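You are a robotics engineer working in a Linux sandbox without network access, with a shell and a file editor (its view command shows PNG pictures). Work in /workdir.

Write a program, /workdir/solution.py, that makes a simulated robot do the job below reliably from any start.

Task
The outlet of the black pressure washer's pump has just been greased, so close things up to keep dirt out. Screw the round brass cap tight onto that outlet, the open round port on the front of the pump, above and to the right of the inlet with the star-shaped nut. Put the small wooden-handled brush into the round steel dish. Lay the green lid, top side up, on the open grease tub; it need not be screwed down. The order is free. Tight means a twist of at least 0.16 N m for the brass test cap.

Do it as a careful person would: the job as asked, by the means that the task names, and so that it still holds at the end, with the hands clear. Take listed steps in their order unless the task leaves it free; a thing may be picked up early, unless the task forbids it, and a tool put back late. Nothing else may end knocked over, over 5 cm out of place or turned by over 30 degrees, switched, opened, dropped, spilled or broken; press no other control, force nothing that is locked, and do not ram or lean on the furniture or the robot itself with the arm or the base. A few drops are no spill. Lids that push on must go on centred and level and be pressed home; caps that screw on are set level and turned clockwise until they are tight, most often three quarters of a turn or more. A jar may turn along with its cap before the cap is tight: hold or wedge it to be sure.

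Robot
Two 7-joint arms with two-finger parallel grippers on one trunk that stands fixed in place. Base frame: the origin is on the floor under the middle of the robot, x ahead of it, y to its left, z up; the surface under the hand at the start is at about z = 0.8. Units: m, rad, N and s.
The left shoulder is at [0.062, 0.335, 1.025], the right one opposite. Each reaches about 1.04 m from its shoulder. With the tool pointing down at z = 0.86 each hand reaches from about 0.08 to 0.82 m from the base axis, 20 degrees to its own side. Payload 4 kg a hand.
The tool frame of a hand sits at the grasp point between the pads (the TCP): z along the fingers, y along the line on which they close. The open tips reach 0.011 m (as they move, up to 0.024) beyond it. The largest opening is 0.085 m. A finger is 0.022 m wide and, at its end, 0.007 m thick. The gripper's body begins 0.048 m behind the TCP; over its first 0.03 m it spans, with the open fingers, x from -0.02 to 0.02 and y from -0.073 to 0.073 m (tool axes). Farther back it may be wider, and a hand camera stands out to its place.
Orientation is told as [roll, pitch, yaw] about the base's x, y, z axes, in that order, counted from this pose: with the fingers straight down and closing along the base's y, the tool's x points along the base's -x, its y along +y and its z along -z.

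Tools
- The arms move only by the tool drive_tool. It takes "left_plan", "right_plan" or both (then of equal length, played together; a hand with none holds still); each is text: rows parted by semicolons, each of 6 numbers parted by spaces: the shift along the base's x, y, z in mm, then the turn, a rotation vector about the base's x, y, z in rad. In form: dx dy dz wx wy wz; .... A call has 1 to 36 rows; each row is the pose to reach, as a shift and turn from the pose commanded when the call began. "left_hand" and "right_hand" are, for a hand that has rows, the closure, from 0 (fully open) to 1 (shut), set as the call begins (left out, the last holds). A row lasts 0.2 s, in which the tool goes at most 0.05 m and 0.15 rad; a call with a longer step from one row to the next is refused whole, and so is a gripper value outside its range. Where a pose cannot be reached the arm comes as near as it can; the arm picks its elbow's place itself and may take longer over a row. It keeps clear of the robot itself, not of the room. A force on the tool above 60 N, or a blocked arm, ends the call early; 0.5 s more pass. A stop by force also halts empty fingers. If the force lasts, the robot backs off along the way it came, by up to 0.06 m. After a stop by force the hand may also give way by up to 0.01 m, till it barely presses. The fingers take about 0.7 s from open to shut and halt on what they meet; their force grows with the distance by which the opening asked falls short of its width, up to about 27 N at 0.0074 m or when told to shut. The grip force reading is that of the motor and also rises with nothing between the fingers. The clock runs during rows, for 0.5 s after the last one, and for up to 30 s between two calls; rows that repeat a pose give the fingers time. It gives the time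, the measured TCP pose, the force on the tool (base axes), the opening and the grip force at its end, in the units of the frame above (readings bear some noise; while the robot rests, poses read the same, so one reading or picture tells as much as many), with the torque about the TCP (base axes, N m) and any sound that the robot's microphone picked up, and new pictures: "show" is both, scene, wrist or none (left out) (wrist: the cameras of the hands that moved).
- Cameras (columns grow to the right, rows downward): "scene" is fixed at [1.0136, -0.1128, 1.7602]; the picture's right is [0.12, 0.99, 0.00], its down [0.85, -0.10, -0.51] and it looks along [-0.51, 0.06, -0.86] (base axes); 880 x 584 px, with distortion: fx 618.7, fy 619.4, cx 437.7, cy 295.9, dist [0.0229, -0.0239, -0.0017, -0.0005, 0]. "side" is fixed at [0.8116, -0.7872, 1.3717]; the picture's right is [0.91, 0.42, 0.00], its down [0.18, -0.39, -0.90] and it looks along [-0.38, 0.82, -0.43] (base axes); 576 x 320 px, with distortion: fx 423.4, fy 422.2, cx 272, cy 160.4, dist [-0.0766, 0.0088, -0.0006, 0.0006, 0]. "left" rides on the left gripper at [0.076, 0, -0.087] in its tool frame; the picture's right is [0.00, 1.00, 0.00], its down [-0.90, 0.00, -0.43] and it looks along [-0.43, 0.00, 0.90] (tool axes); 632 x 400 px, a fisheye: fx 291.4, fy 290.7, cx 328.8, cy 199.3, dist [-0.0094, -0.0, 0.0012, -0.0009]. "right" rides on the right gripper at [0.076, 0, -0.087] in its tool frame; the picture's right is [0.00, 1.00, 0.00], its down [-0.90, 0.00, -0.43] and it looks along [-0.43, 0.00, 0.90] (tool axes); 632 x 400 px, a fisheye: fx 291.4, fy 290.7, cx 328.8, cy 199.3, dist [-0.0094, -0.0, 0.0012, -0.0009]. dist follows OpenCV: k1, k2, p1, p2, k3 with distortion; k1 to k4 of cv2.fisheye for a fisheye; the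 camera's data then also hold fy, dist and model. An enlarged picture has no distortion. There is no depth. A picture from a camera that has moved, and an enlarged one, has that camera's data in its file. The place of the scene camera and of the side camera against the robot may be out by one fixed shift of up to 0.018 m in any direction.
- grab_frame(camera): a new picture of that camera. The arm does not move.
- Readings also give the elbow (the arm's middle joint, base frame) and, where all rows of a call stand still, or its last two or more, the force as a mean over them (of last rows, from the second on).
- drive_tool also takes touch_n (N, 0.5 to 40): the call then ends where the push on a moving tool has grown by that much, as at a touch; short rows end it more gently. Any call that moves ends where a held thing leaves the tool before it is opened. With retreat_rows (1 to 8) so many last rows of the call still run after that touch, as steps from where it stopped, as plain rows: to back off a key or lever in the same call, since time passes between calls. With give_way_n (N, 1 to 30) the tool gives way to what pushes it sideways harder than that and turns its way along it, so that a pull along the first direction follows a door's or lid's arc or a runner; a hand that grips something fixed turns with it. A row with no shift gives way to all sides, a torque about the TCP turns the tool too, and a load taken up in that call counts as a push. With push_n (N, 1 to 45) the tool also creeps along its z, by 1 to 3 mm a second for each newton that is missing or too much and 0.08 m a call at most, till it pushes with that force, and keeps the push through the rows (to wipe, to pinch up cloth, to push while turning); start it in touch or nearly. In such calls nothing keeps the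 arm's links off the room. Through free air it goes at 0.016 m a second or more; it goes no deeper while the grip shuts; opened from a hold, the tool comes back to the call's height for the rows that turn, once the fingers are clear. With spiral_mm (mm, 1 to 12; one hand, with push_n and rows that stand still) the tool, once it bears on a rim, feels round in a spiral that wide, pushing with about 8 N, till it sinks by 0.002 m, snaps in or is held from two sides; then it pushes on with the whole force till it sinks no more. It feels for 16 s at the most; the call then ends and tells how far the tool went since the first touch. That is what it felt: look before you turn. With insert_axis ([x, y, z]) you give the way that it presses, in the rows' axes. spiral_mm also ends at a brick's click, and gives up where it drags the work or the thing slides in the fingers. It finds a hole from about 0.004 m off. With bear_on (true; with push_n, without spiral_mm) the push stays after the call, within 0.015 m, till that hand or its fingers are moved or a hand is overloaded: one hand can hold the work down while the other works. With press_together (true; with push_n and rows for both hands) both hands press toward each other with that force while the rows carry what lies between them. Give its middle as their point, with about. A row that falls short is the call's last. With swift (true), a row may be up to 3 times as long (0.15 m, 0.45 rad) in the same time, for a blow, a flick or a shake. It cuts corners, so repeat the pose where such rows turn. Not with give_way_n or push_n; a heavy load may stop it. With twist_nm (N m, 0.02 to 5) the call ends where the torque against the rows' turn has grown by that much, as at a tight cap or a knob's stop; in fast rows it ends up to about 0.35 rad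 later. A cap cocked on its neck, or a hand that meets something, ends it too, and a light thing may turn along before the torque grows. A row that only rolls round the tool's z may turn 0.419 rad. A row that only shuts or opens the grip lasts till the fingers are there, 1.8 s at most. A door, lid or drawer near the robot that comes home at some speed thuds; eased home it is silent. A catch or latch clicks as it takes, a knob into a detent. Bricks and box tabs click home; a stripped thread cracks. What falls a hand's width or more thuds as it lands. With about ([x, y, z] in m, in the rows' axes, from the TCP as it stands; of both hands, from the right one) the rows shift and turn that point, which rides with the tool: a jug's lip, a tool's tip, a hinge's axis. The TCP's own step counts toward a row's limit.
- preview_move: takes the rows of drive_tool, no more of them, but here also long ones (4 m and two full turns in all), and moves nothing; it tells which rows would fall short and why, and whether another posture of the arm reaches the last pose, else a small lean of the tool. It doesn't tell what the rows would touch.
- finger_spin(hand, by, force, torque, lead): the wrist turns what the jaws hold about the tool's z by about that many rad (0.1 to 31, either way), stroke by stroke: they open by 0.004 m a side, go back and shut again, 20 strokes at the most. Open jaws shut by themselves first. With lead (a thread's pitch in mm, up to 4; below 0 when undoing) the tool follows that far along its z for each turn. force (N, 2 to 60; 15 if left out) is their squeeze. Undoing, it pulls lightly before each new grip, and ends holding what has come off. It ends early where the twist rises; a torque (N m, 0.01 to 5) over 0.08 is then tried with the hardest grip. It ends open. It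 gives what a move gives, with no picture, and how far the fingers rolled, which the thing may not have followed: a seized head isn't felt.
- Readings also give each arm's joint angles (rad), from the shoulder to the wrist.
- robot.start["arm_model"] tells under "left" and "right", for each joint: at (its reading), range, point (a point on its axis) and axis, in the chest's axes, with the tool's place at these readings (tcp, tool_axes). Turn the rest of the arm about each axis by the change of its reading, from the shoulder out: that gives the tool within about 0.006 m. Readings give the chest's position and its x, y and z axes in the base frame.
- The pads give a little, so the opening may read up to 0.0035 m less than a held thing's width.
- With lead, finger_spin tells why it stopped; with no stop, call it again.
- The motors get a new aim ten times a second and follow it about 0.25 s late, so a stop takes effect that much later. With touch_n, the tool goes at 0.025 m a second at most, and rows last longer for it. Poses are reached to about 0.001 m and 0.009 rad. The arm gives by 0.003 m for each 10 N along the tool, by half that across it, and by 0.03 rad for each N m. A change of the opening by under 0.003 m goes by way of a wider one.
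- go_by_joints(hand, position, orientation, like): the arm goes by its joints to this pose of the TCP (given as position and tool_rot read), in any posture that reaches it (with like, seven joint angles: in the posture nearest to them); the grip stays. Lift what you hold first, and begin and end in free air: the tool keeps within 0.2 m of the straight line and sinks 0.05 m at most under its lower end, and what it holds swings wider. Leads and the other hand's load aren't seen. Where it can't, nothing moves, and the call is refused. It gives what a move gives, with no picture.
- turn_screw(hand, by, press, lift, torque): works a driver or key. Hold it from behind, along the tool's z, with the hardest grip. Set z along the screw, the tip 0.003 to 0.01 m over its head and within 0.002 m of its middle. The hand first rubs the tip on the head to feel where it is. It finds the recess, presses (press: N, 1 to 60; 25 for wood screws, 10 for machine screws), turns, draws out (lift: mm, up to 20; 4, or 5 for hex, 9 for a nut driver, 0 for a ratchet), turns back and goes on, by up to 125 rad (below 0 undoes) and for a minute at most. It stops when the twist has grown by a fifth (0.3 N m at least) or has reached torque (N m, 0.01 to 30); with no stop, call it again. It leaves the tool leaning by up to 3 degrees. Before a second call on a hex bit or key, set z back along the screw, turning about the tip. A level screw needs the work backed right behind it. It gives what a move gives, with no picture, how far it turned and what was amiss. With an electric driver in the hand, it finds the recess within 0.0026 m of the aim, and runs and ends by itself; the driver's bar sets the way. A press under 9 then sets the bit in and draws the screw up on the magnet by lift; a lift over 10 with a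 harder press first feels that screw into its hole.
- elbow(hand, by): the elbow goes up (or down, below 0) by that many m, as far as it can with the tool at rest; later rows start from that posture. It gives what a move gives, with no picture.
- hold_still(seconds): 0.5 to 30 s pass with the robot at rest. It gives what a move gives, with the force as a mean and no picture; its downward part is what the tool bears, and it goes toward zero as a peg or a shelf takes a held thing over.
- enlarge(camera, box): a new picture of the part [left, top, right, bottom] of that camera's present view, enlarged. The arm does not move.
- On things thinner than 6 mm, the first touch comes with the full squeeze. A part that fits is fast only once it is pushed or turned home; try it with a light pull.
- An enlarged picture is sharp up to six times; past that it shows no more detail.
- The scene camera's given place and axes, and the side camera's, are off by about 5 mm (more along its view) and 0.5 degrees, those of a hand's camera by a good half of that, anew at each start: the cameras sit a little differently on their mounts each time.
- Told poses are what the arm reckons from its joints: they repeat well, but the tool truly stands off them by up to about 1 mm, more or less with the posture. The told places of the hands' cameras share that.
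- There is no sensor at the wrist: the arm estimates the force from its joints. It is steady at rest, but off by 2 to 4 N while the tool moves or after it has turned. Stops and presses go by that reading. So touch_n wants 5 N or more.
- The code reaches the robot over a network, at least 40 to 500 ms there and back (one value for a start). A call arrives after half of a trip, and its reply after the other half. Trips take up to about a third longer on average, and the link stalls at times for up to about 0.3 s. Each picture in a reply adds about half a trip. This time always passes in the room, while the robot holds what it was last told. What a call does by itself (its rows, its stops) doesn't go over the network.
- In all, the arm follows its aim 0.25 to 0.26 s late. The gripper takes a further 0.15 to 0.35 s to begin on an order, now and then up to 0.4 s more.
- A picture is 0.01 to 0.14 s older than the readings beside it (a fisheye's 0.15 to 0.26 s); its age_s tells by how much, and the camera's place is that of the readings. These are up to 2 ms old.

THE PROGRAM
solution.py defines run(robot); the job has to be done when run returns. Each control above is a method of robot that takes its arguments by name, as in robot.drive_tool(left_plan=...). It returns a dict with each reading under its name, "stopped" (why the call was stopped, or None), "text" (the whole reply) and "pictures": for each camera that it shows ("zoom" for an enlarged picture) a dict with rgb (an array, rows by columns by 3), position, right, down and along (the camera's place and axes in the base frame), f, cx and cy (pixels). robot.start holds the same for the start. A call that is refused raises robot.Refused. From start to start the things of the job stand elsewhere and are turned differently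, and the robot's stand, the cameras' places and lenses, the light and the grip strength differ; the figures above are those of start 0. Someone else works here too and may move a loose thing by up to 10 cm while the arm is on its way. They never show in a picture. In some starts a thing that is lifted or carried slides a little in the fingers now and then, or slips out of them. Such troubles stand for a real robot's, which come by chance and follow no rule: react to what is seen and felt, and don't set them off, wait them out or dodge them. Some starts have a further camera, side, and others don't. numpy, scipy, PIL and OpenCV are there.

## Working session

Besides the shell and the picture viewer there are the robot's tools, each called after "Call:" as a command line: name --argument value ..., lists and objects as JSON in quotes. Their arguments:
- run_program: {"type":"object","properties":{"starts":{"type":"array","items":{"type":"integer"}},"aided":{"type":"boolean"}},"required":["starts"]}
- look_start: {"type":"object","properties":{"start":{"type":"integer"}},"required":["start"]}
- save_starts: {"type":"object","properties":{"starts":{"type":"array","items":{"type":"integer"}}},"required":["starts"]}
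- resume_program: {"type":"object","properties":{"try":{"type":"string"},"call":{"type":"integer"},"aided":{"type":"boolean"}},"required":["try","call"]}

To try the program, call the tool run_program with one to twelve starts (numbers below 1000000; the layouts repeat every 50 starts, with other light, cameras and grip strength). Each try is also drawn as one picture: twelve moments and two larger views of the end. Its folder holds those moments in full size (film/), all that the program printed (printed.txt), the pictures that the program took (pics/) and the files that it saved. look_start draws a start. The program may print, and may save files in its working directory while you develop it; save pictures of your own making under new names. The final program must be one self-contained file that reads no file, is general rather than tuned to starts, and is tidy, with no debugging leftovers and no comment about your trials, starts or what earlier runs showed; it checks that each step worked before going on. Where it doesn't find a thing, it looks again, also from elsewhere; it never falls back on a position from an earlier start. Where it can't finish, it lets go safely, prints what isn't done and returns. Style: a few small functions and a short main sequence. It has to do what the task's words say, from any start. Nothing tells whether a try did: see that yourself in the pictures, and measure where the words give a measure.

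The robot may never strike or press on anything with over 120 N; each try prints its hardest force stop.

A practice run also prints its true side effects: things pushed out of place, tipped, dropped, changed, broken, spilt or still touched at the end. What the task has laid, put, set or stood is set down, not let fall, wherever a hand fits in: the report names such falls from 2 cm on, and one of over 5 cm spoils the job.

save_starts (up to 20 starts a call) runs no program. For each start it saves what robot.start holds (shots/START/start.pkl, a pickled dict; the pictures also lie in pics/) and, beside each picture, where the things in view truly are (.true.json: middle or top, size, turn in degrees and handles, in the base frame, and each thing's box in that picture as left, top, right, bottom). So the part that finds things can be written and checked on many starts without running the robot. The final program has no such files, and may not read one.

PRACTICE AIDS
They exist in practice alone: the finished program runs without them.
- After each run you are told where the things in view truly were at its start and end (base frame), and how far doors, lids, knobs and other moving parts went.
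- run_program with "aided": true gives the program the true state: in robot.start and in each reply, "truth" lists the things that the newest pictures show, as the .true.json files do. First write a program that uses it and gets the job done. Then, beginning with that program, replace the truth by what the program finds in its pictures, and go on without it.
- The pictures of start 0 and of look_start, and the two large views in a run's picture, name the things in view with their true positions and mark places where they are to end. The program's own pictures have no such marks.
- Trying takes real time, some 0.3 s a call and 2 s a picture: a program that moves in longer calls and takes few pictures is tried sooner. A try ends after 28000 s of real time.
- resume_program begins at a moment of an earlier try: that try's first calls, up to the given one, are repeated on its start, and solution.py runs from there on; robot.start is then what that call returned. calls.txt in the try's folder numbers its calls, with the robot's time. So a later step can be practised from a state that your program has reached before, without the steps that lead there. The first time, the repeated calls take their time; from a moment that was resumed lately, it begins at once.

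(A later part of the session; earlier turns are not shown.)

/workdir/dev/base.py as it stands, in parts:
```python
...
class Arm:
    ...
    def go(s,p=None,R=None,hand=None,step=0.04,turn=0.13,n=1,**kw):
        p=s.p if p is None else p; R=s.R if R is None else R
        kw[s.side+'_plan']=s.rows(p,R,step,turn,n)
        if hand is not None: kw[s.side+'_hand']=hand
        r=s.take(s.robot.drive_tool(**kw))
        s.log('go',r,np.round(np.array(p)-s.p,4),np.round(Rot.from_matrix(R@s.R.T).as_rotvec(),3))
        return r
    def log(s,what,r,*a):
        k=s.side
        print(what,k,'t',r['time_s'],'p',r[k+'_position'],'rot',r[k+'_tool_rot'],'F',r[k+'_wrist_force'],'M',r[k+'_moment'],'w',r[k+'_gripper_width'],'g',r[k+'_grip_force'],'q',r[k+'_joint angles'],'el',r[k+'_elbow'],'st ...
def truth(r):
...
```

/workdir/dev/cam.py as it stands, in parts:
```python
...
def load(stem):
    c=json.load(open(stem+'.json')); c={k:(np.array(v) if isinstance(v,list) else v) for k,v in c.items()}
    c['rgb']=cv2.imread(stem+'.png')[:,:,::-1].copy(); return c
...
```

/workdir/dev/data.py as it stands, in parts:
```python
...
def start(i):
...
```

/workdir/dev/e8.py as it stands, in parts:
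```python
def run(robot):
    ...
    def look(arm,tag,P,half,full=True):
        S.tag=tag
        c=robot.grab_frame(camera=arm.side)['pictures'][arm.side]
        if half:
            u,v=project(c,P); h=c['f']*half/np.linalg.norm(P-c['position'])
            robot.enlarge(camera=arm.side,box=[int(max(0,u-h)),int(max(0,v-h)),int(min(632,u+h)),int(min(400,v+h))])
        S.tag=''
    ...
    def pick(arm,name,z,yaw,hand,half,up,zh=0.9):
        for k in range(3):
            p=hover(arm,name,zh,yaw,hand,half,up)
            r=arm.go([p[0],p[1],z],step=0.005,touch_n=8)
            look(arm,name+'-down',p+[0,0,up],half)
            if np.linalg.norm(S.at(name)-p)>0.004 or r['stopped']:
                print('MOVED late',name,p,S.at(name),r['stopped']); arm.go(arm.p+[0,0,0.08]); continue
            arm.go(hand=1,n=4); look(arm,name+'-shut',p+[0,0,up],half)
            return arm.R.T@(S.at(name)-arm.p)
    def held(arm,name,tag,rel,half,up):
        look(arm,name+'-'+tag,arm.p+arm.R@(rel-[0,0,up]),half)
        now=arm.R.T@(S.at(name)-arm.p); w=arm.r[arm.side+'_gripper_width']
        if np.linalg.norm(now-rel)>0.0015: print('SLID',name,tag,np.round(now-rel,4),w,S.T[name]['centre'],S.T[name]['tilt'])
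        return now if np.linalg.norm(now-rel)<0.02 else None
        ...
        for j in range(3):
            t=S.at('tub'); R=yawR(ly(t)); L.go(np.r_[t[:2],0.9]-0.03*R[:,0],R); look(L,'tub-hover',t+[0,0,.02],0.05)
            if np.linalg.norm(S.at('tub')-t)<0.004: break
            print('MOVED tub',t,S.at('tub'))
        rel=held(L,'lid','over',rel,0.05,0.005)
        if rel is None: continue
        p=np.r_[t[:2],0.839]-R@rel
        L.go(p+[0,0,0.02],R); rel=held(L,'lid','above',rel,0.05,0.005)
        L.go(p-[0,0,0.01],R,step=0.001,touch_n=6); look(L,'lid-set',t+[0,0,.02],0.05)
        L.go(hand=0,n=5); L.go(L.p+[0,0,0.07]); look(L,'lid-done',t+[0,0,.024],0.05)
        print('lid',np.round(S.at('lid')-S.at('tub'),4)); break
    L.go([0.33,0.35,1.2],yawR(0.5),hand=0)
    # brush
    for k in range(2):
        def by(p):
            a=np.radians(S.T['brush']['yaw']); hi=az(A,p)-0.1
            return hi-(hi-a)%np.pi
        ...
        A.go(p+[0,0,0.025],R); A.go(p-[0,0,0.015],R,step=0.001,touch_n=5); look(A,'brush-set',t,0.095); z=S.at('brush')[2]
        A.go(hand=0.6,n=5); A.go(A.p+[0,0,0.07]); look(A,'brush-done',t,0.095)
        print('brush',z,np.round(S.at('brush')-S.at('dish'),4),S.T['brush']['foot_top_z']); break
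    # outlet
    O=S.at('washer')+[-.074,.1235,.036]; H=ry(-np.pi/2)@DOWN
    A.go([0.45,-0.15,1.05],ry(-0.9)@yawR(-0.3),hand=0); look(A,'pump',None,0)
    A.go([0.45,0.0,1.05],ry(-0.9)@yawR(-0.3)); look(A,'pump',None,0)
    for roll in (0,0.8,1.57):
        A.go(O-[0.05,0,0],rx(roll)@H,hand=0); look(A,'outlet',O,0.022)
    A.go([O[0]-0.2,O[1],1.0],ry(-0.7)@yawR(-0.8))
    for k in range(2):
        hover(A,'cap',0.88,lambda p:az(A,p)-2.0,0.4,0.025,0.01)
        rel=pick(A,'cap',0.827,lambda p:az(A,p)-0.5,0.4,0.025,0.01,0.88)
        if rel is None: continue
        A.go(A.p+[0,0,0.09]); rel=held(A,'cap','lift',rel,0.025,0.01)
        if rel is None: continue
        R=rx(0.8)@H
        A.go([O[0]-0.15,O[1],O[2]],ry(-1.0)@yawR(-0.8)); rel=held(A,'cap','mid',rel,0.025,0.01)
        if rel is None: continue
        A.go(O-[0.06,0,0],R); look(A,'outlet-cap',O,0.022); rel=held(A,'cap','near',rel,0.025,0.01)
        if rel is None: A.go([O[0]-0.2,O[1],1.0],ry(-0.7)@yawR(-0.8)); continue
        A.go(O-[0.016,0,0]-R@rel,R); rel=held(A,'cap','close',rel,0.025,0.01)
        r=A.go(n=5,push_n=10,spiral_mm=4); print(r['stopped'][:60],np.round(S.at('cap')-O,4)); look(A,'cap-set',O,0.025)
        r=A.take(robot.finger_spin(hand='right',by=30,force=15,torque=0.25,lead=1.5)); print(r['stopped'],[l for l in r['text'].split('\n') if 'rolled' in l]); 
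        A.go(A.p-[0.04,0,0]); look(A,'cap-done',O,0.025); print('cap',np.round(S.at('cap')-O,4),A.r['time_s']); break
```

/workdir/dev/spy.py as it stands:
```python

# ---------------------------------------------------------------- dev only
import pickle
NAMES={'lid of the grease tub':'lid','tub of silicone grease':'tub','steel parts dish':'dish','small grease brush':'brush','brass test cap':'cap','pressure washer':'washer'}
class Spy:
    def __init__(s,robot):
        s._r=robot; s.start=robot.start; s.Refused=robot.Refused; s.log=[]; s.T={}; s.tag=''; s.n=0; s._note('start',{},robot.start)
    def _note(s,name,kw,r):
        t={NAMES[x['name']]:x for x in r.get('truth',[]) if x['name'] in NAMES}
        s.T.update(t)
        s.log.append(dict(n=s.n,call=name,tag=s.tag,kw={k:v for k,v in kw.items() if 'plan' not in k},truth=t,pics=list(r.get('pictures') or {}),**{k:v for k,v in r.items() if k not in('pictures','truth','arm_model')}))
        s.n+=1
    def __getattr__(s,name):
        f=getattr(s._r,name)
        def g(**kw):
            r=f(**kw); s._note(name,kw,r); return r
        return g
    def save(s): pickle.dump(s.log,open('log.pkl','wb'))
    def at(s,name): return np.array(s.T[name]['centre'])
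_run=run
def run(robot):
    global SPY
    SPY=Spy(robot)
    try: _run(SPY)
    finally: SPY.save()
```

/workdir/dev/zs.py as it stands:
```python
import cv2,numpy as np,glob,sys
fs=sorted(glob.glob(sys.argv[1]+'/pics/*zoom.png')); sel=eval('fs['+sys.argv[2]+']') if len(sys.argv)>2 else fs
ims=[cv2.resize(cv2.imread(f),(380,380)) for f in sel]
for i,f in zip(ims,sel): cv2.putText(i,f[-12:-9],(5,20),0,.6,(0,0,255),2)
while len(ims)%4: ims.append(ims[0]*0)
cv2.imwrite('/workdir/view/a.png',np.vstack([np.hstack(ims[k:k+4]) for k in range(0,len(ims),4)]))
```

Call:
run_program --starts '[1,2]' --aided true

```text
start 1: the program ran to its end; ended at 174 s after 119 calls; force stops 0; side effects: none; picture: runs/011_start1/film.png
truly, at the start (base frame, m): small grease brush middle [0.536, -0.235, 0.804], turned 82.0 degrees; parts dish top [0.467, -0.459, 0.814], turned -32.0 degrees; pressure washer middle [0.774, -0.225, 0.929], turned -90.0 degrees; lid of the grease tub middle [0.313, 0.177, 0.805], turned -60.0 degrees; tub of silicone grease middle [0.449, 0.244, 0.82], turned -21.0 degrees; hose nipple for the inlet middle [0.535, 0.13, 0.821], turned -90.0 degrees; brass test cap middle [0.42, -0.12, 0.809], turned -90.0 degrees
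truly, at the end (base frame, m): small grease brush middle [0.469, -0.436, 0.835], turned 82.0 degrees; parts dish top [0.467, -0.459, 0.814], turned -32.0 degrees; pressure washer middle [0.774, -0.225, 0.929], turned -90.0 degrees; lid of the grease tub middle [0.45, 0.244, 0.839], turned -39.0 degrees; tub of silicone grease middle [0.45, 0.244, 0.82], turned -21.0 degrees; brass test cap middle [0.703, -0.102, 0.965], turned -90.0 degrees; inlet swivel nut middle [0.714, -0.069, 0.911], turned to 0.0 degrees (shut 0.0, open 360.0); inlet screen middle [0.714, -0.069, 0.911], turned -90.0 degrees; gauge needle middle [0.751, -0.045, 1.029], turned to -0.0 degrees (shut 0.0, open 270.0); pressure knob middle [0.766, -0.088, 1.031], turned to 0.0 degrees (shut 0.0, open 270.0); brass jetter middle [0.607, -0.07, 0.806], turned 28.0 degrees; washer hood middle [0.76, -0.245, 1.023], turned to -0.0 degrees (shut 0.0, open 100.0); washer switch middle [0.684, -0.322, 0.929], turned to 0.0 degrees (shut 0.0, open 90.0); bent steel pick middle [0.617, -0.242, 0.805], turned 86.0 degrees; release sleeve of the hose coupler middle [0.77, 0.083, 0.817], slid to -0.0 (shut 0.0, open 0.005); orange hose coupler middle [0.77, 0.099, 0.816], turned -28.0 degrees
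truly, parts that move: washer switch turns from 0 (shut) to 90 (open) degrees: 0 at the start, 0 to 0 on the way, 0 at the end; upper left drawer of the work bench slides from 0 (shut) to 360 (open) mm: 0 at the start, 0 to 0 on the way, 0 at the end; lower left drawer of the work bench slides from 0 (shut) to 360 (open) mm: 0 at the start, 0 to 0 on the way, 0 at the end; upper middle drawer of the work bench slides from 0 (shut) to 360 (open) mm: 0 at the start, 0 to 0 on the way, 0 at the end; lower middle drawer of the work bench slides from 0 (shut) to 360 (open) mm: 0 at the start, 0 to 0 on the way, 0 at the end; release sleeve of the hose coupler slides from 0 (shut) to 5 (open) mm: -0 at the start, -0 to -0 on the way, -0 at the end; inlet swivel nut turns from 0 (shut) to 360 (open) degrees: -0 at the start, -0 to -0 on the way, 0 at the end; washer hood turns from 0 (shut) to 100 (open) degrees: -0 at the start, -0 to -0 on the way, -0 at the end
SLID lid lift [-0.002   0.0002  0.0003] 0.0713 [0.315, 0.177, 0.886] 1
lid [0.    0.    0.019]
SLID brush over [ 0.0243 -0.0006  0.0623] 0.0052 [0.469, -0.436, 0.835] 26
MOVED late brush [ 0.469 -0.436  0.835] [ 0.469 -0.436  0.834] stopped in row 15 (right hand): the force on the tool changed by as much as was asked; the commanded pose now lies on the row's line, as far along as the tool got
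MOVED late brush [ 0.469 -0.436  0.835] [ 0.469 -0.436  0.834] stopped in row 15 (right hand): the force on the tool changed by as much as was asked; the commanded pose now lies on the row's line, as far along as the tool got
MOVED late brush [ 0.469 -0.436  0.835] [ 0.469 -0.436  0.834] stopped in row 15 (right hand): the force on the tool changed by as much as was asked; the commanded pose now lies on the row's line, as far along as the tool got
stopped in row 5 (right hand): it sank and bears again, or i [-0.     -0.0005 -0.    ]
the twist at the wrist rose to the torque asked for ['fingers rolled: 11.729']
cap [ 0.003  -0.0005 -0.    ] 173.7

start 2: the program crashed; ended at 84 s after 53 calls; force stops 0; side effects: grease brush is still touched; picture: runs/011_start2/film.png
truly, at the start (base frame, m): small grease brush middle [0.536, -0.135, 0.804], turned 82.0 degrees; parts dish top [0.4, -0.397, 0.814], turned 43.0 degrees; pressure washer middle [0.774, -0.125, 0.929], turned -90.0 degrees; lid of the grease tub middle [0.428, 0.29, 0.805], turned -49.0 degrees; tub of silicone grease middle [0.64, 0.164, 0.82], turned 32.0 degrees; brass test cap middle [0.42, -0.02, 0.809], turned -90.0 degrees; hose nipple for the inlet middle [0.535, 0.23, 0.821], turned -90.0 degrees; steel parts dish middle [0.4, -0.397, 0.821], turned 43.0 degrees
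truly, at the end (base frame, m): small grease brush middle [0.399, -0.398, 0.855], turned 82.0 degrees; parts dish top [0.4, -0.397, 0.814], turned 43.0 degrees; pressure washer middle [0.774, -0.125, 0.929], turned -90.0 degrees; lid of the grease tub middle [0.64, 0.164, 0.839], turned -59.0 degrees; tub of silicone grease middle [0.64, 0.164, 0.82], turned 33.0 degrees; steel parts dish middle [0.4, -0.397, 0.821], turned 43.0 degrees; cotton-tipped drying swab middle [0.6, -0.525, 0.804], turned -90.0 degrees; bent steel pick middle [0.617, -0.142, 0.805], turned 86.0 degrees; washer switch middle [0.684, -0.222, 0.929], turned to 0.0 degrees (shut 0.0, open 90.0); brass test cap middle [0.42, -0.02, 0.809], turned -90.0 degrees; motor fan middle [0.774, -0.301, 0.918], turned to 0.0 degrees (shut 0.0, open 360.0); pressure washer cord middle [0.778, -0.472, 0.82]; steel drip tray middle [0.64, -0.72, 0.817], turned -87.0 degrees; hose nipple for the inlet middle [0.535, 0.23, 0.821], turned -90.0 degrees
truly, parts that move: upper left drawer of the work bench slides from 0 (shut) to 360 (open) mm: 0 at the start, 0 to 0 on the way, 0 at the end; release sleeve of the hose coupler slides from 0 (shut) to 5 (open) mm: -0 at the start, -0 to -0 on the way, -0 at the end; lower left drawer of the work bench slides from 0 (shut) to 360 (open) mm: 0 at the start, 0 to 0 on the way, 0 at the end; inlet swivel nut turns from 0 (shut) to 360 (open) degrees: -0 at the start, -0 to -0 on the way, -0 at the end; upper middle drawer of the work bench slides from 0 (shut) to 360 (open) mm: 0 at the start, 0 to 0 on the way, 0 at the end; pressure knob turns from 0 (shut) to 270 (open) degrees: 0 at the start, 0 to 0 on the way, 0 at the end; washer hood turns from 0 (shut)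 to 100 (open) degrees: -0 at the start, -0 to -0 on the way, -0 at the end; washer switch turns from 0 (shut) to 90 (open) degrees: 0 at the start, 0 to 0 on the way, 0 at the end
SLID lid above [ 0.     -0.0006  0.0014] 0.0708 [0.639, 0.164, 0.859] 0
lid [0.    0.    0.019]
Traceback (most recent call last):
  File "solution.py", line 187, in run
    try: _run(SPY)
         ~~~~^^^^^
  File "solution.py", line 139, in run
    A.go(p+[0,0,0.025],R); A.go(p-[0,0,0.015],R,step=0.001,touch_n=5); look(A,'brush-set',t,0.095); z=S.at('brush')[2]
                           ~~~~^^^^^^^^^^^^^^^^^^^^^^^^^^^^^^^^^^^^^^
  File "solution.py", line 22, in go
    r=s.take(s.robot.drive_tool(**kw))
             ~~~~~~~~~~~~~~~~~~^^^^^^
  File "solution.py", line 179, in g
    r=f(**kw); s._note(name,kw,r); return r
Refused: the rows must be a list of 1 to 36 entries
```

```bash
cd /workdir; cat > dev/lg.py <<'E'
import pickle,sys,numpy as np
from scipy.spatial.transform import Rotation as Rot
L=pickle.load(open(sys.argv[1]+'/log.pkl','rb')); name=sys.argv[2]; side=sys.argv[3]
a,b=(int(sys.argv[4]),int(sys.argv[5])) if len(sys.argv)>4 else (0,10000)
for e in L[a:b]:
    if side+'_position' not in e: print(e['n'],e['call'],e['tag']); continue
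    p=np.array(e[side+'_position']); R=Rot.from_euler('xyz',e[side+'_tool_rot']).as_matrix()@np.diag([-1,1,-1])
    t=e['truth'].get(name)
    snd=[l for l in e.get('text','').split('\n') if 'sound' in l or 'heard' in l]
    print(e['n'],e['call'][:7],e['tag'],'t',e['time_s'],np.round(p,3),'w',e[side+'_gripper_width'],'g',e[side+'_grip_force'],t and (t['centre'],t['yaw'],t['tilt'],np.round(R.T@(t['centre']-p)*1000,1).tolist()),(e.get('stopped') or '')[:60],*snd)
E
python3 dev/lg.py runs/011_start1 brush right 28 62; python3 dev/lg.py runs/011_start1 lid left 5 32
```

```text
28 grab_frame lid-set
29 enlarge lid-set
30 drive_t  t 30.6 [ 0.33 -0.38  1.2 ] w 0.0853 g 0.1 ([0.536, -0.235, 0.804], 82.0, 23, [-110.2, 224.7, 397.1]) 
31 drive_t  t 31.6 [ 0.33 -0.38  1.2 ] w 0.0853 g 0.0 ([0.536, -0.235, 0.804], 82.0, 23, [-110.2, 224.7, 397.1]) 
32 grab_frame lid-done
33 enlarge lid-done
34 drive_t  t 34.6 [ 0.33 -0.38  1.2 ] w 0.0853 g 0.1 ([0.536, -0.235, 0.804], 82.0, 23, [-110.2, 224.7, 397.1]) 
35 drive_t  t 37.4 [ 0.536 -0.235  0.9  ] w 0.0339 g 0.1 ([0.536, -0.235, 0.804], 82.0, 23, [0.6, 0.3, 96.1]) 
36 grab_frame brush-hover
37 enlarge brush-hover
38 drive_t  t 41.4 [ 0.536 -0.234  0.826] w 0.0339 g 0.0 ([0.536, -0.235, 0.804], 82.0, 23, [-0.5, 0.1, 21.7]) 
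39 grab_frame brush-down
40 enlarge brush-down
41 drive_t  t 43.8 [ 0.536 -0.235  0.826] w 0.0084 g 34.6 ([0.536, -0.235, 0.804], 82.0, 23, [-0.3, 0.2, 21.8]) 
42 grab_frame brush-shut
43 enlarge brush-shut
44 drive_t  t 45.2 [ 0.536 -0.235  0.906] w 0.0084 g 34.4 ([0.536, -0.236, 0.885], 82.0, 22, [-1.2, 0.1, 21.2]) 
45 grab_frame brush-lift
46 enlarge brush-lift
47 drive_t  t 47.4 [ 0.466 -0.459  0.92 ] w 0.0052 g 1.3 ([0.469, -0.436, 0.835], 82.0, 23, [23.1, -0.5, 84.6]) 
48 grab_frame dish-hover
49 enlarge dish-hover
50 grab_frame brush-over
51 enlarge brush-over
52 drive_t  t 49.6 [ 0.469 -0.436  0.9  ] w 0.0339 g 0.0 ([0.469, -0.436, 0.835], 82.0, 26, [0.3, 0.2, 64.9]) 
53 grab_frame brush-hover
54 enlarge brush-hover
55 drive_t  t 53.6 [ 0.469 -0.436  0.837] w 0.0339 g 0.1 ([0.469, -0.436, 0.834], 82.0, 26, [-0.0, -0.3, 2.7]) stopped in row 15 (right hand): the force on the tool change
56 grab_frame brush-down
57 enlarge brush-down
58 drive_t  t 55.0 [ 0.469 -0.436  0.917] w 0.0339 g 0.0 ([0.469, -0.436, 0.835], 82.0, 26, [0.1, -0.2, 81.6]) 
59 drive_t  t 55.8 [ 0.47  -0.436  0.9  ] w 0.0339 g 0.0 ([0.469, -0.436, 0.835], 82.0, 26, [0.3, -0.6, 65.3]) 
60 grab_frame brush-hover
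61 enlarge brush-hover
5 grab_frame lid-hover
6 enlarge lid-hover
7 drive_t  t 9.4 [0.313 0.177 0.9  ] w 0.0853 g 0.1 ([0.313, 0.177, 0.805], -60.0, 0, [0.2, 0.3, 94.9]) 
8 grab_frame lid-hover
9 enlarge lid-hover
10 drive_t  t 13.9 [0.313 0.177 0.818] w 0.0853 g 0.1 ([0.313, 0.177, 0.805], -60.0, 0, [-0.2, -0.0, 13.3]) 
11 grab_frame lid-down
12 enlarge lid-down
13 drive_t  t 16.8 [0.313 0.177 0.818] w 0.0716 g 34.9 ([0.313, 0.177, 0.806], -60.0, 1, [-0.2, 0.1, 12.3]) 
14 grab_frame lid-shut
15 enlarge lid-shut
16 drive_t  t 18.2 [0.313 0.177 0.899] w 0.0713 g 34.3 ([0.315, 0.177, 0.886], -58.0, 1, [-2.2, 0.3, 12.6]) 
17 grab_frame lid-lift
18 enlarge lid-lift
19 drive_t  t 20.2 [0.478 0.255 0.899] w 0.0713 g 34.4 ([0.479, 0.256, 0.887], -39.0, 1, [-1.5, 0.5, 12.4]) 
20 grab_frame tub-hover
21 enlarge tub-hover
22 grab_frame lid-over
23 enlarge lid-over
24 drive_t  t 22.1 [0.446 0.243 0.872] w 0.0713 g 34.7 ([0.448, 0.244, 0.859], -39.0, 1, [-1.7, 0.4, 12.5]) 
25 grab_frame lid-above
26 enlarge lid-above
27 drive_t  t 28.1 [0.448 0.243 0.851] w 0.0713 g 34.3 ([0.45, 0.244, 0.839], -39.0, 1, [-2.1, 0.7, 12.2]) stopped in row 25 (left hand): the force on the tool changed
28 grab_frame lid-set
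29 enlarge lid-set
30 drive_t  t 30.6 [0.448 0.243 0.851] w 0.0853 g 0.1 ([0.45, 0.244, 0.839], -39.0, 0, [-2.1, 0.7, 12.3]) 
31 drive_t  t 31.6 [0.448 0.243 0.921] w 0.0853 g 0.0 ([0.45, 0.244, 0.839], -39.0, 0, [-2.1, 0.6, 82.3]) 
```

View /workdir/runs/011_start1/film.png

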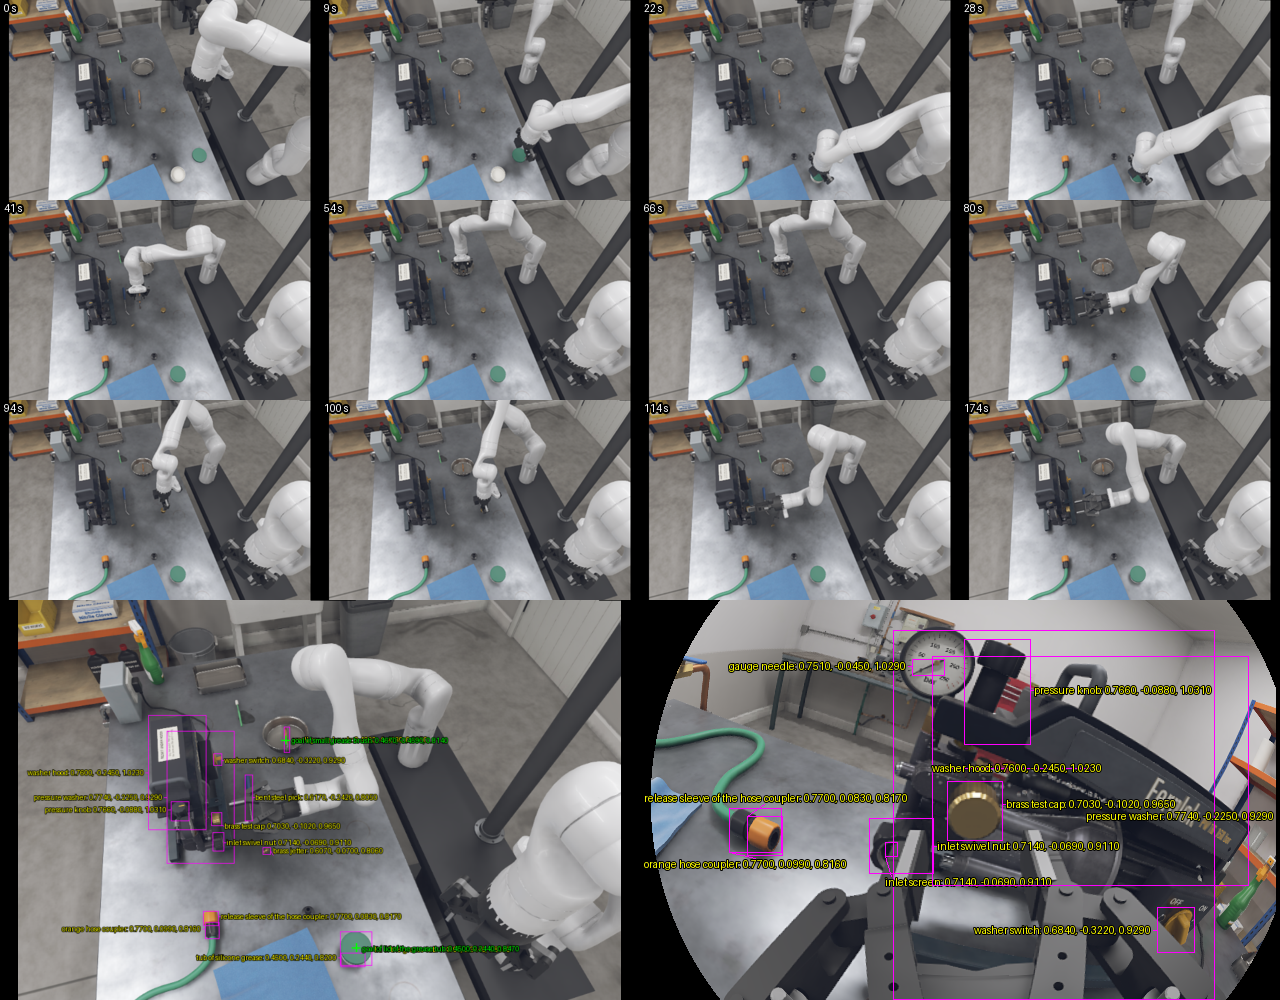

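```bash
cd /workdir; ls -l --time-style=full-iso runs/011_start1/pics/*.png | awk '{print $7,$9}' | sed 's/\..* .*pics\// /' | tr '\n' ' '; echo; ls -l --time-style=full-iso runs/011_start2/pics/*.png | awk '{print $7,$9}' | sed 's/\..* .*pics\// /' | tr '\n' ' '; ls -l --time-style=full-iso runs/011_start1 runs/011_start2; python3 dev/zs.py runs/011_start1 '0:16'
```

```text
00:00:00 000_left.png 00:00:00 000_right.png 00:00:00 000_scene.png 00:00:00 000_side.png 00:00:00 002_left.png 00:00:00 002_scene.png 00:00:00 003_right.png 00:00:00 005_left.png 00:00:00 006_zoom.png 00:00:00 009_left.png 00:00:00 010_zoom.png 00:00:00 012_left.png 00:00:00 013_zoom.png 00:00:00 016_left.png 00:00:00 017_zoom.png 00:00:00 019_left.png 00:00:00 020_zoom.png 00:00:00 022_left.png 00:00:00 023_zoom.png 00:00:00 024_left.png 00:00:00 025_zoom.png 00:00:00 028_left.png 00:00:00 029_zoom.png 00:00:00 032_left.png 00:00:00 033_zoom.png 00:00:00 036_left.png 00:00:00 037_zoom.png 00:00:00 041_right.png 00:00:00 042_zoom.png 00:00:00 045_right.png 00:00:00 046_zoom.png 00:00:00 048_right.png 00:00:00 049_zoom.png 00:00:00 051_right.png 00:00:00 052_zoom.png 00:00:00 055_right.png 00:00:00 056_zoom.png 00:00:00 057_right.png 00:00:00 058_zoom.png 00:00:00 060_right.png 00:00:00 061_zoom.png 00:00:00 064_right.png 00:00:00 065_zoom.png 00:00:00 068_right.png 00:00:00 069_zoom.png 00:00:00 072_right.png 00:00:00 073_zoom.png 00:00:00 076_right.png 00:00:00 077_zoom.png 00:00:00 080_right.png 00:00:00 081_zoom.png 00:00:00 084_right.png 00:00:00 087_right.png 00:00:00 090_right.png 00:00:00 091_zoom.png 00:00:00 093_right.png 00:00:00 094_zoom.png 00:00:00 096_right.png 00:00:00 097_zoom.png 00:00:00 101_right.png 00:00:00 102_zoom.png 00:00:00 105_right.png 00:00:00 106_zoom.png 00:00:00 108_right.png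 00:00:00 109_zoom.png 00:00:00 112_right.png 00:00:00 113_zoom.png 00:00:00 115_right.png 00:00:00 116_zoom.png 00:00:00 119_right.png 00:00:00 120_zoom.png 00:00:00 122_right.png 00:00:00 123_zoom.png 00:00:00 124_right.png 00:00:00 125_zoom.png 00:00:00 127_right.png 00:00:00 128_zoom.png 00:00:00 131_right.png 00:00:00 132_zoom.png 00:00:00 136_right.png 00:00:00 137_zoom.png 
00:00:00 000_left.png 00:00:00 000_right.png 00:00:00 000_scene.png 00:00:00 000_side.png 00:00:00 002_left.png 00:00:00 002_scene.png 00:00:00 003_right.png 00:00:00 006_left.png 00:00:00 007_zoom.png 00:00:00 009_left.png 00:00:00 011_zoom.png 00:00:00 014_left.png 00:00:00 015_zoom.png 00:00:00 017_left.png 00:00:00 018_zoom.png 00:00:00 021_left.png 00:00:00 022_zoom.png 00:00:00 025_left.png 00:00:00 026_zoom.png 00:00:00 027_left.png 00:00:00 028_zoom.png 00:00:00 030_left.png 00:00:00 031_zoom.png 00:00:00 035_left.png 00:00:00 036_zoom.png 00:00:00 040_left.png 00:00:00 041_zoom.png 00:00:00 045_right.png 00:00:00 046_zoom.png 00:00:00 049_right.png 00:00:00 050_zoom.png 00:00:00 053_right.png 00:00:00 054_zoom.png 00:00:00 057_right.png 00:00:00 058_zoom.png 00:00:00 060_right.png 00:00:00 062_zoom.png 00:00:00 063_right.png 00:00:00 064_zoom.png runs/011_start1:
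total 1608
-rw-r--r-- 1 agent agent    2416 1970-01-01 00:00:00.000000000 +0000 calls.txt
drwxr-xr-x 2 agent agent    4096 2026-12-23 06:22:06.006529565 +0000 film
-rw-r--r-- 1 agent agent 1412379 1970-01-01 00:00:00.000000000 +0000 film.png
-rw-r--r-- 1 agent agent  204394 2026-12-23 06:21:35.155156227 +0000 log.pkl
drwxr-xr-x 2 agent agent    4096 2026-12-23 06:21:35.136049497 +0000 pics
-rw-r--r-- 1 agent agent    1050 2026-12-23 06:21:35.150530951 +0000 printed.txt
-rw-r--r-- 1 agent agent    9899 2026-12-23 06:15:38.831746335 +0000 solution.py

runs/011_start2:
total 1424
-rw-r--r-- 1 agent agent    1032 1970-01-01 00:00:00.000000000 +0000 calls.txt
drwxr-xr-x 2 agent agent    4096 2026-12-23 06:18:44.054538634 +0000 film
-rw-r--r-- 1 agent agent 1335655 1970-01-01 00:00:00.000000000 +0000 film.png
-rw-r--r-- 1 agent agent   89210 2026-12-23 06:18:13.060734268 +0000 log.pkl
drwxr-xr-x 2 agent agent    4096 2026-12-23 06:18:09.008593367 +0000 pics
-rw-r--r-- 1 agent agent    1093 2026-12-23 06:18:13.060734268 +0000 printed.txt
-rw-r--r-- 1 agent agent    9899 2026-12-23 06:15:35.923853628 +0000 solution.py
```

View /workdir/view/a.png

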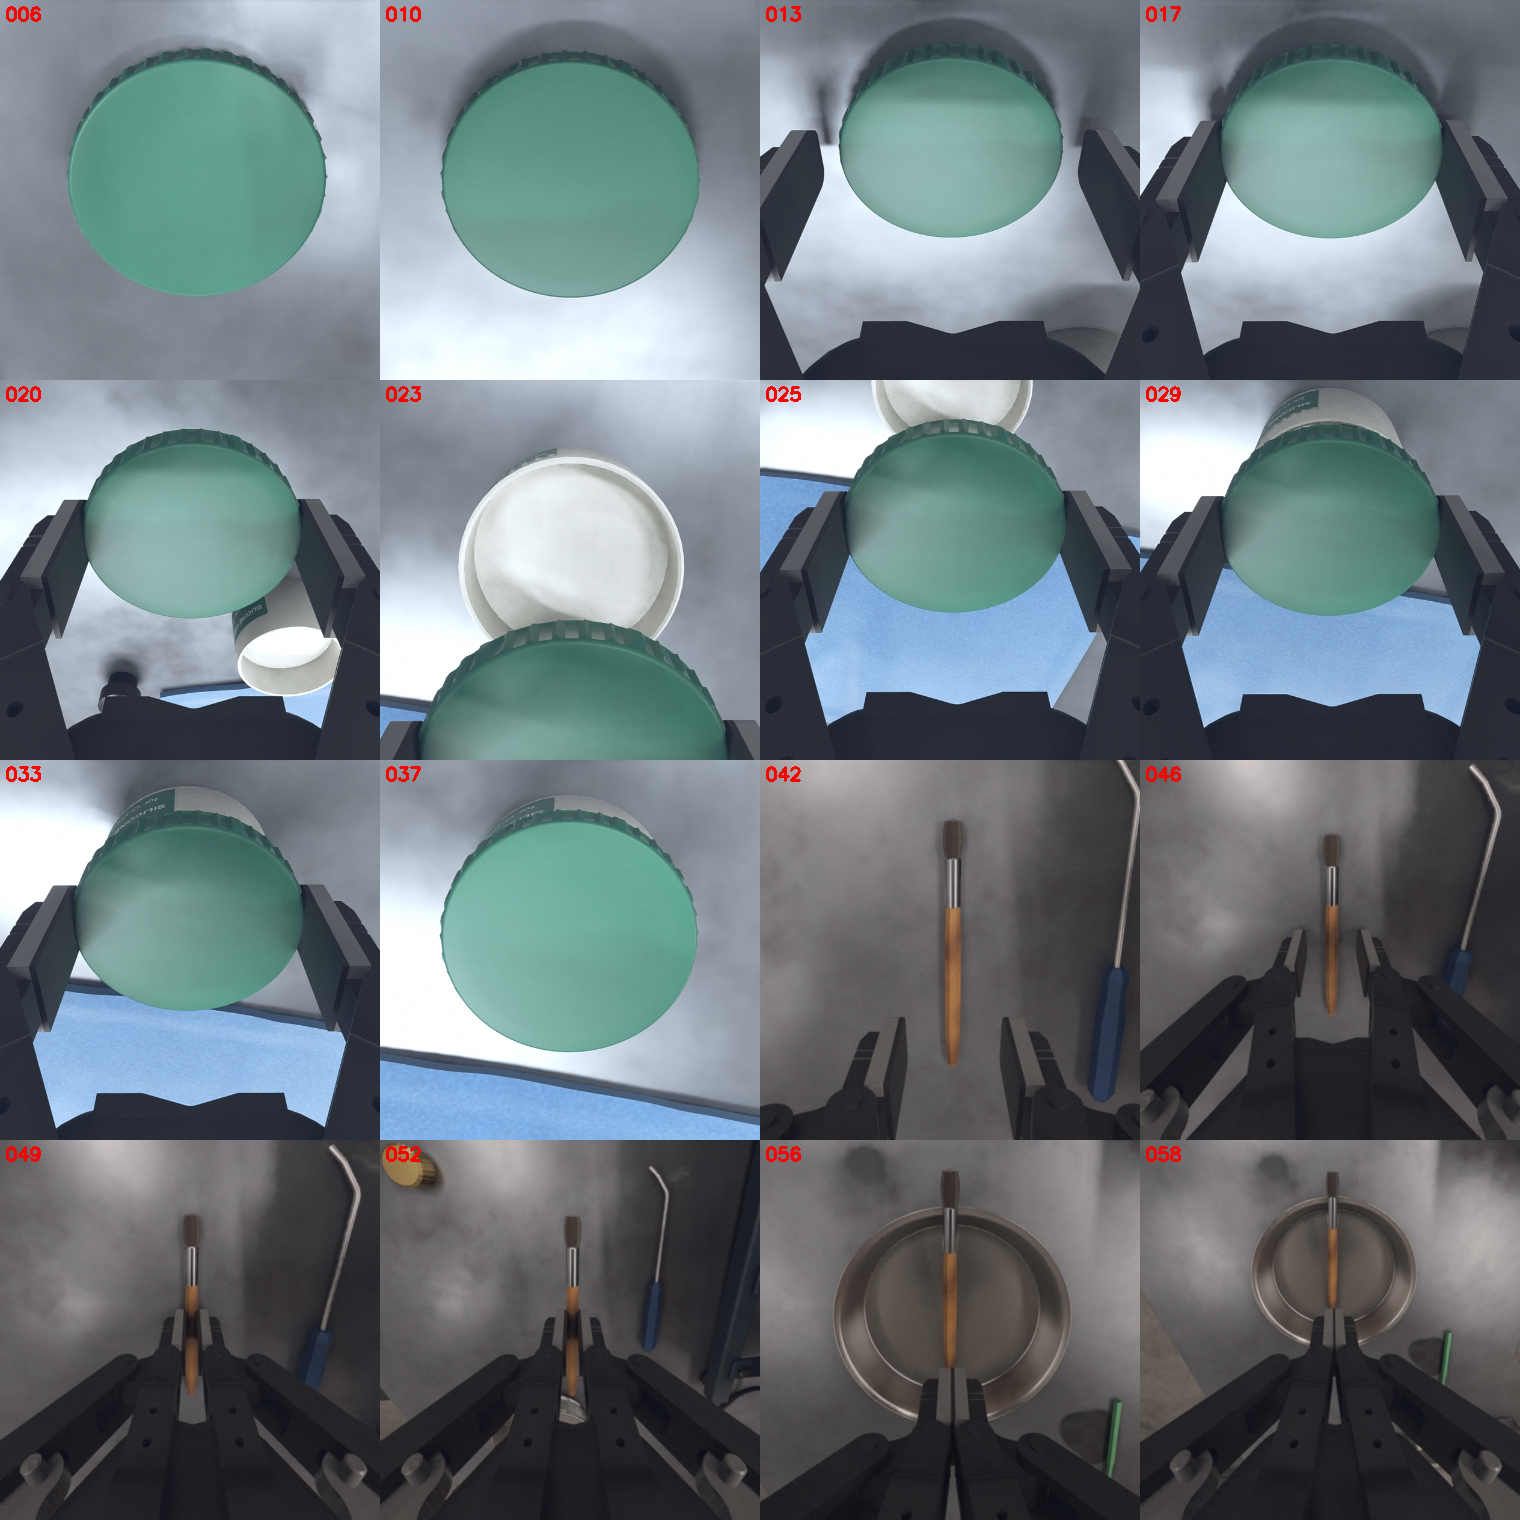

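```bash
cd /workdir; python3 - <<'E'
s=open('dev/e8.py').read()
s=s.replace("A.go(p-[0,0,0.015],R,step=0.001,touch_n=5)","A.go(p-[0,0,0.015],R,step=0.0015,touch_n=5)")
s=s.replace("L.go(p-[0,0,0.01],R,step=0.001,touch_n=6)","L.go(p-[0,0,0.01],R,step=0.0015,touch_n=6)")
s=s.replace("""        c=robot.grab_frame(camera=arm.side)['pictures'][arm.side]
""","""        if full: c=robot.grab_frame(camera=arm.side)['pictures'][arm.side]
        else:
            c0=robot.start['pictures'][arm.side]; B=Arm(robot,arm.side); Q=arm.R@B.R.T
            c=dict(c0,position=arm.p+Q@(c0['position']-B.p),**{k:Q@c0[k] for k in ('right','down','along')})
""")
s=s.replace("look(arm,name+'-down',p+[0,0,up],half)","look(arm,name+'-down',p+[0,0,up],half,False)")
s=s.replace("look(arm,name+'-shut',p+[0,0,up],half)","None")
s=s.replace("arm.p+arm.R@(rel-[0,0,up]),half)","arm.p+arm.R@(rel-[0,0,up]),half,False)")
s=s.replace("; look(L,'lid-set',t+[0,0,.02],0.05)","").replace("; look(A,'brush-set',t,0.095)","")
s=s.replace("look(A,'outlet',O,0.022)","look(A,'outlet',O,0.022,roll==0)").replace("look(A,'outlet-cap',O,0.022)","look(A,'outlet-cap',O,0.022,False)").replace("look(A,'cap-set',O,0.025)","look(A,'cap-set',O,0.025,False)")
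s=s.replace("""        def by(p):""","""        if np.linalg.norm((S.at('brush')-S.at('dish'))[:2])<0.07: break
        def by(p):""")
s=s.replace("r[k+'_gripper_width']","r[k+'_gripper_width']")
s=s.replace("print('MOVED late',name,p,S.at(name),r['stopped'])","print('MOVED late',name,p,S.at(name),bool(r['stopped']))")
s=s.replace("print(r['stopped'][:60],","print(str(r['stopped'])[30:60],")
s=s.replace("print(r['stopped'],[l","print(str(r['stopped'])[:40],A.r['right_grip_force'],[l")
open('dev/e8.py','w').write(s)
E
cat dev/base.py dev/cam.py dev/e8.py dev/spy.py > solution.py
```

```text
(no output)
```

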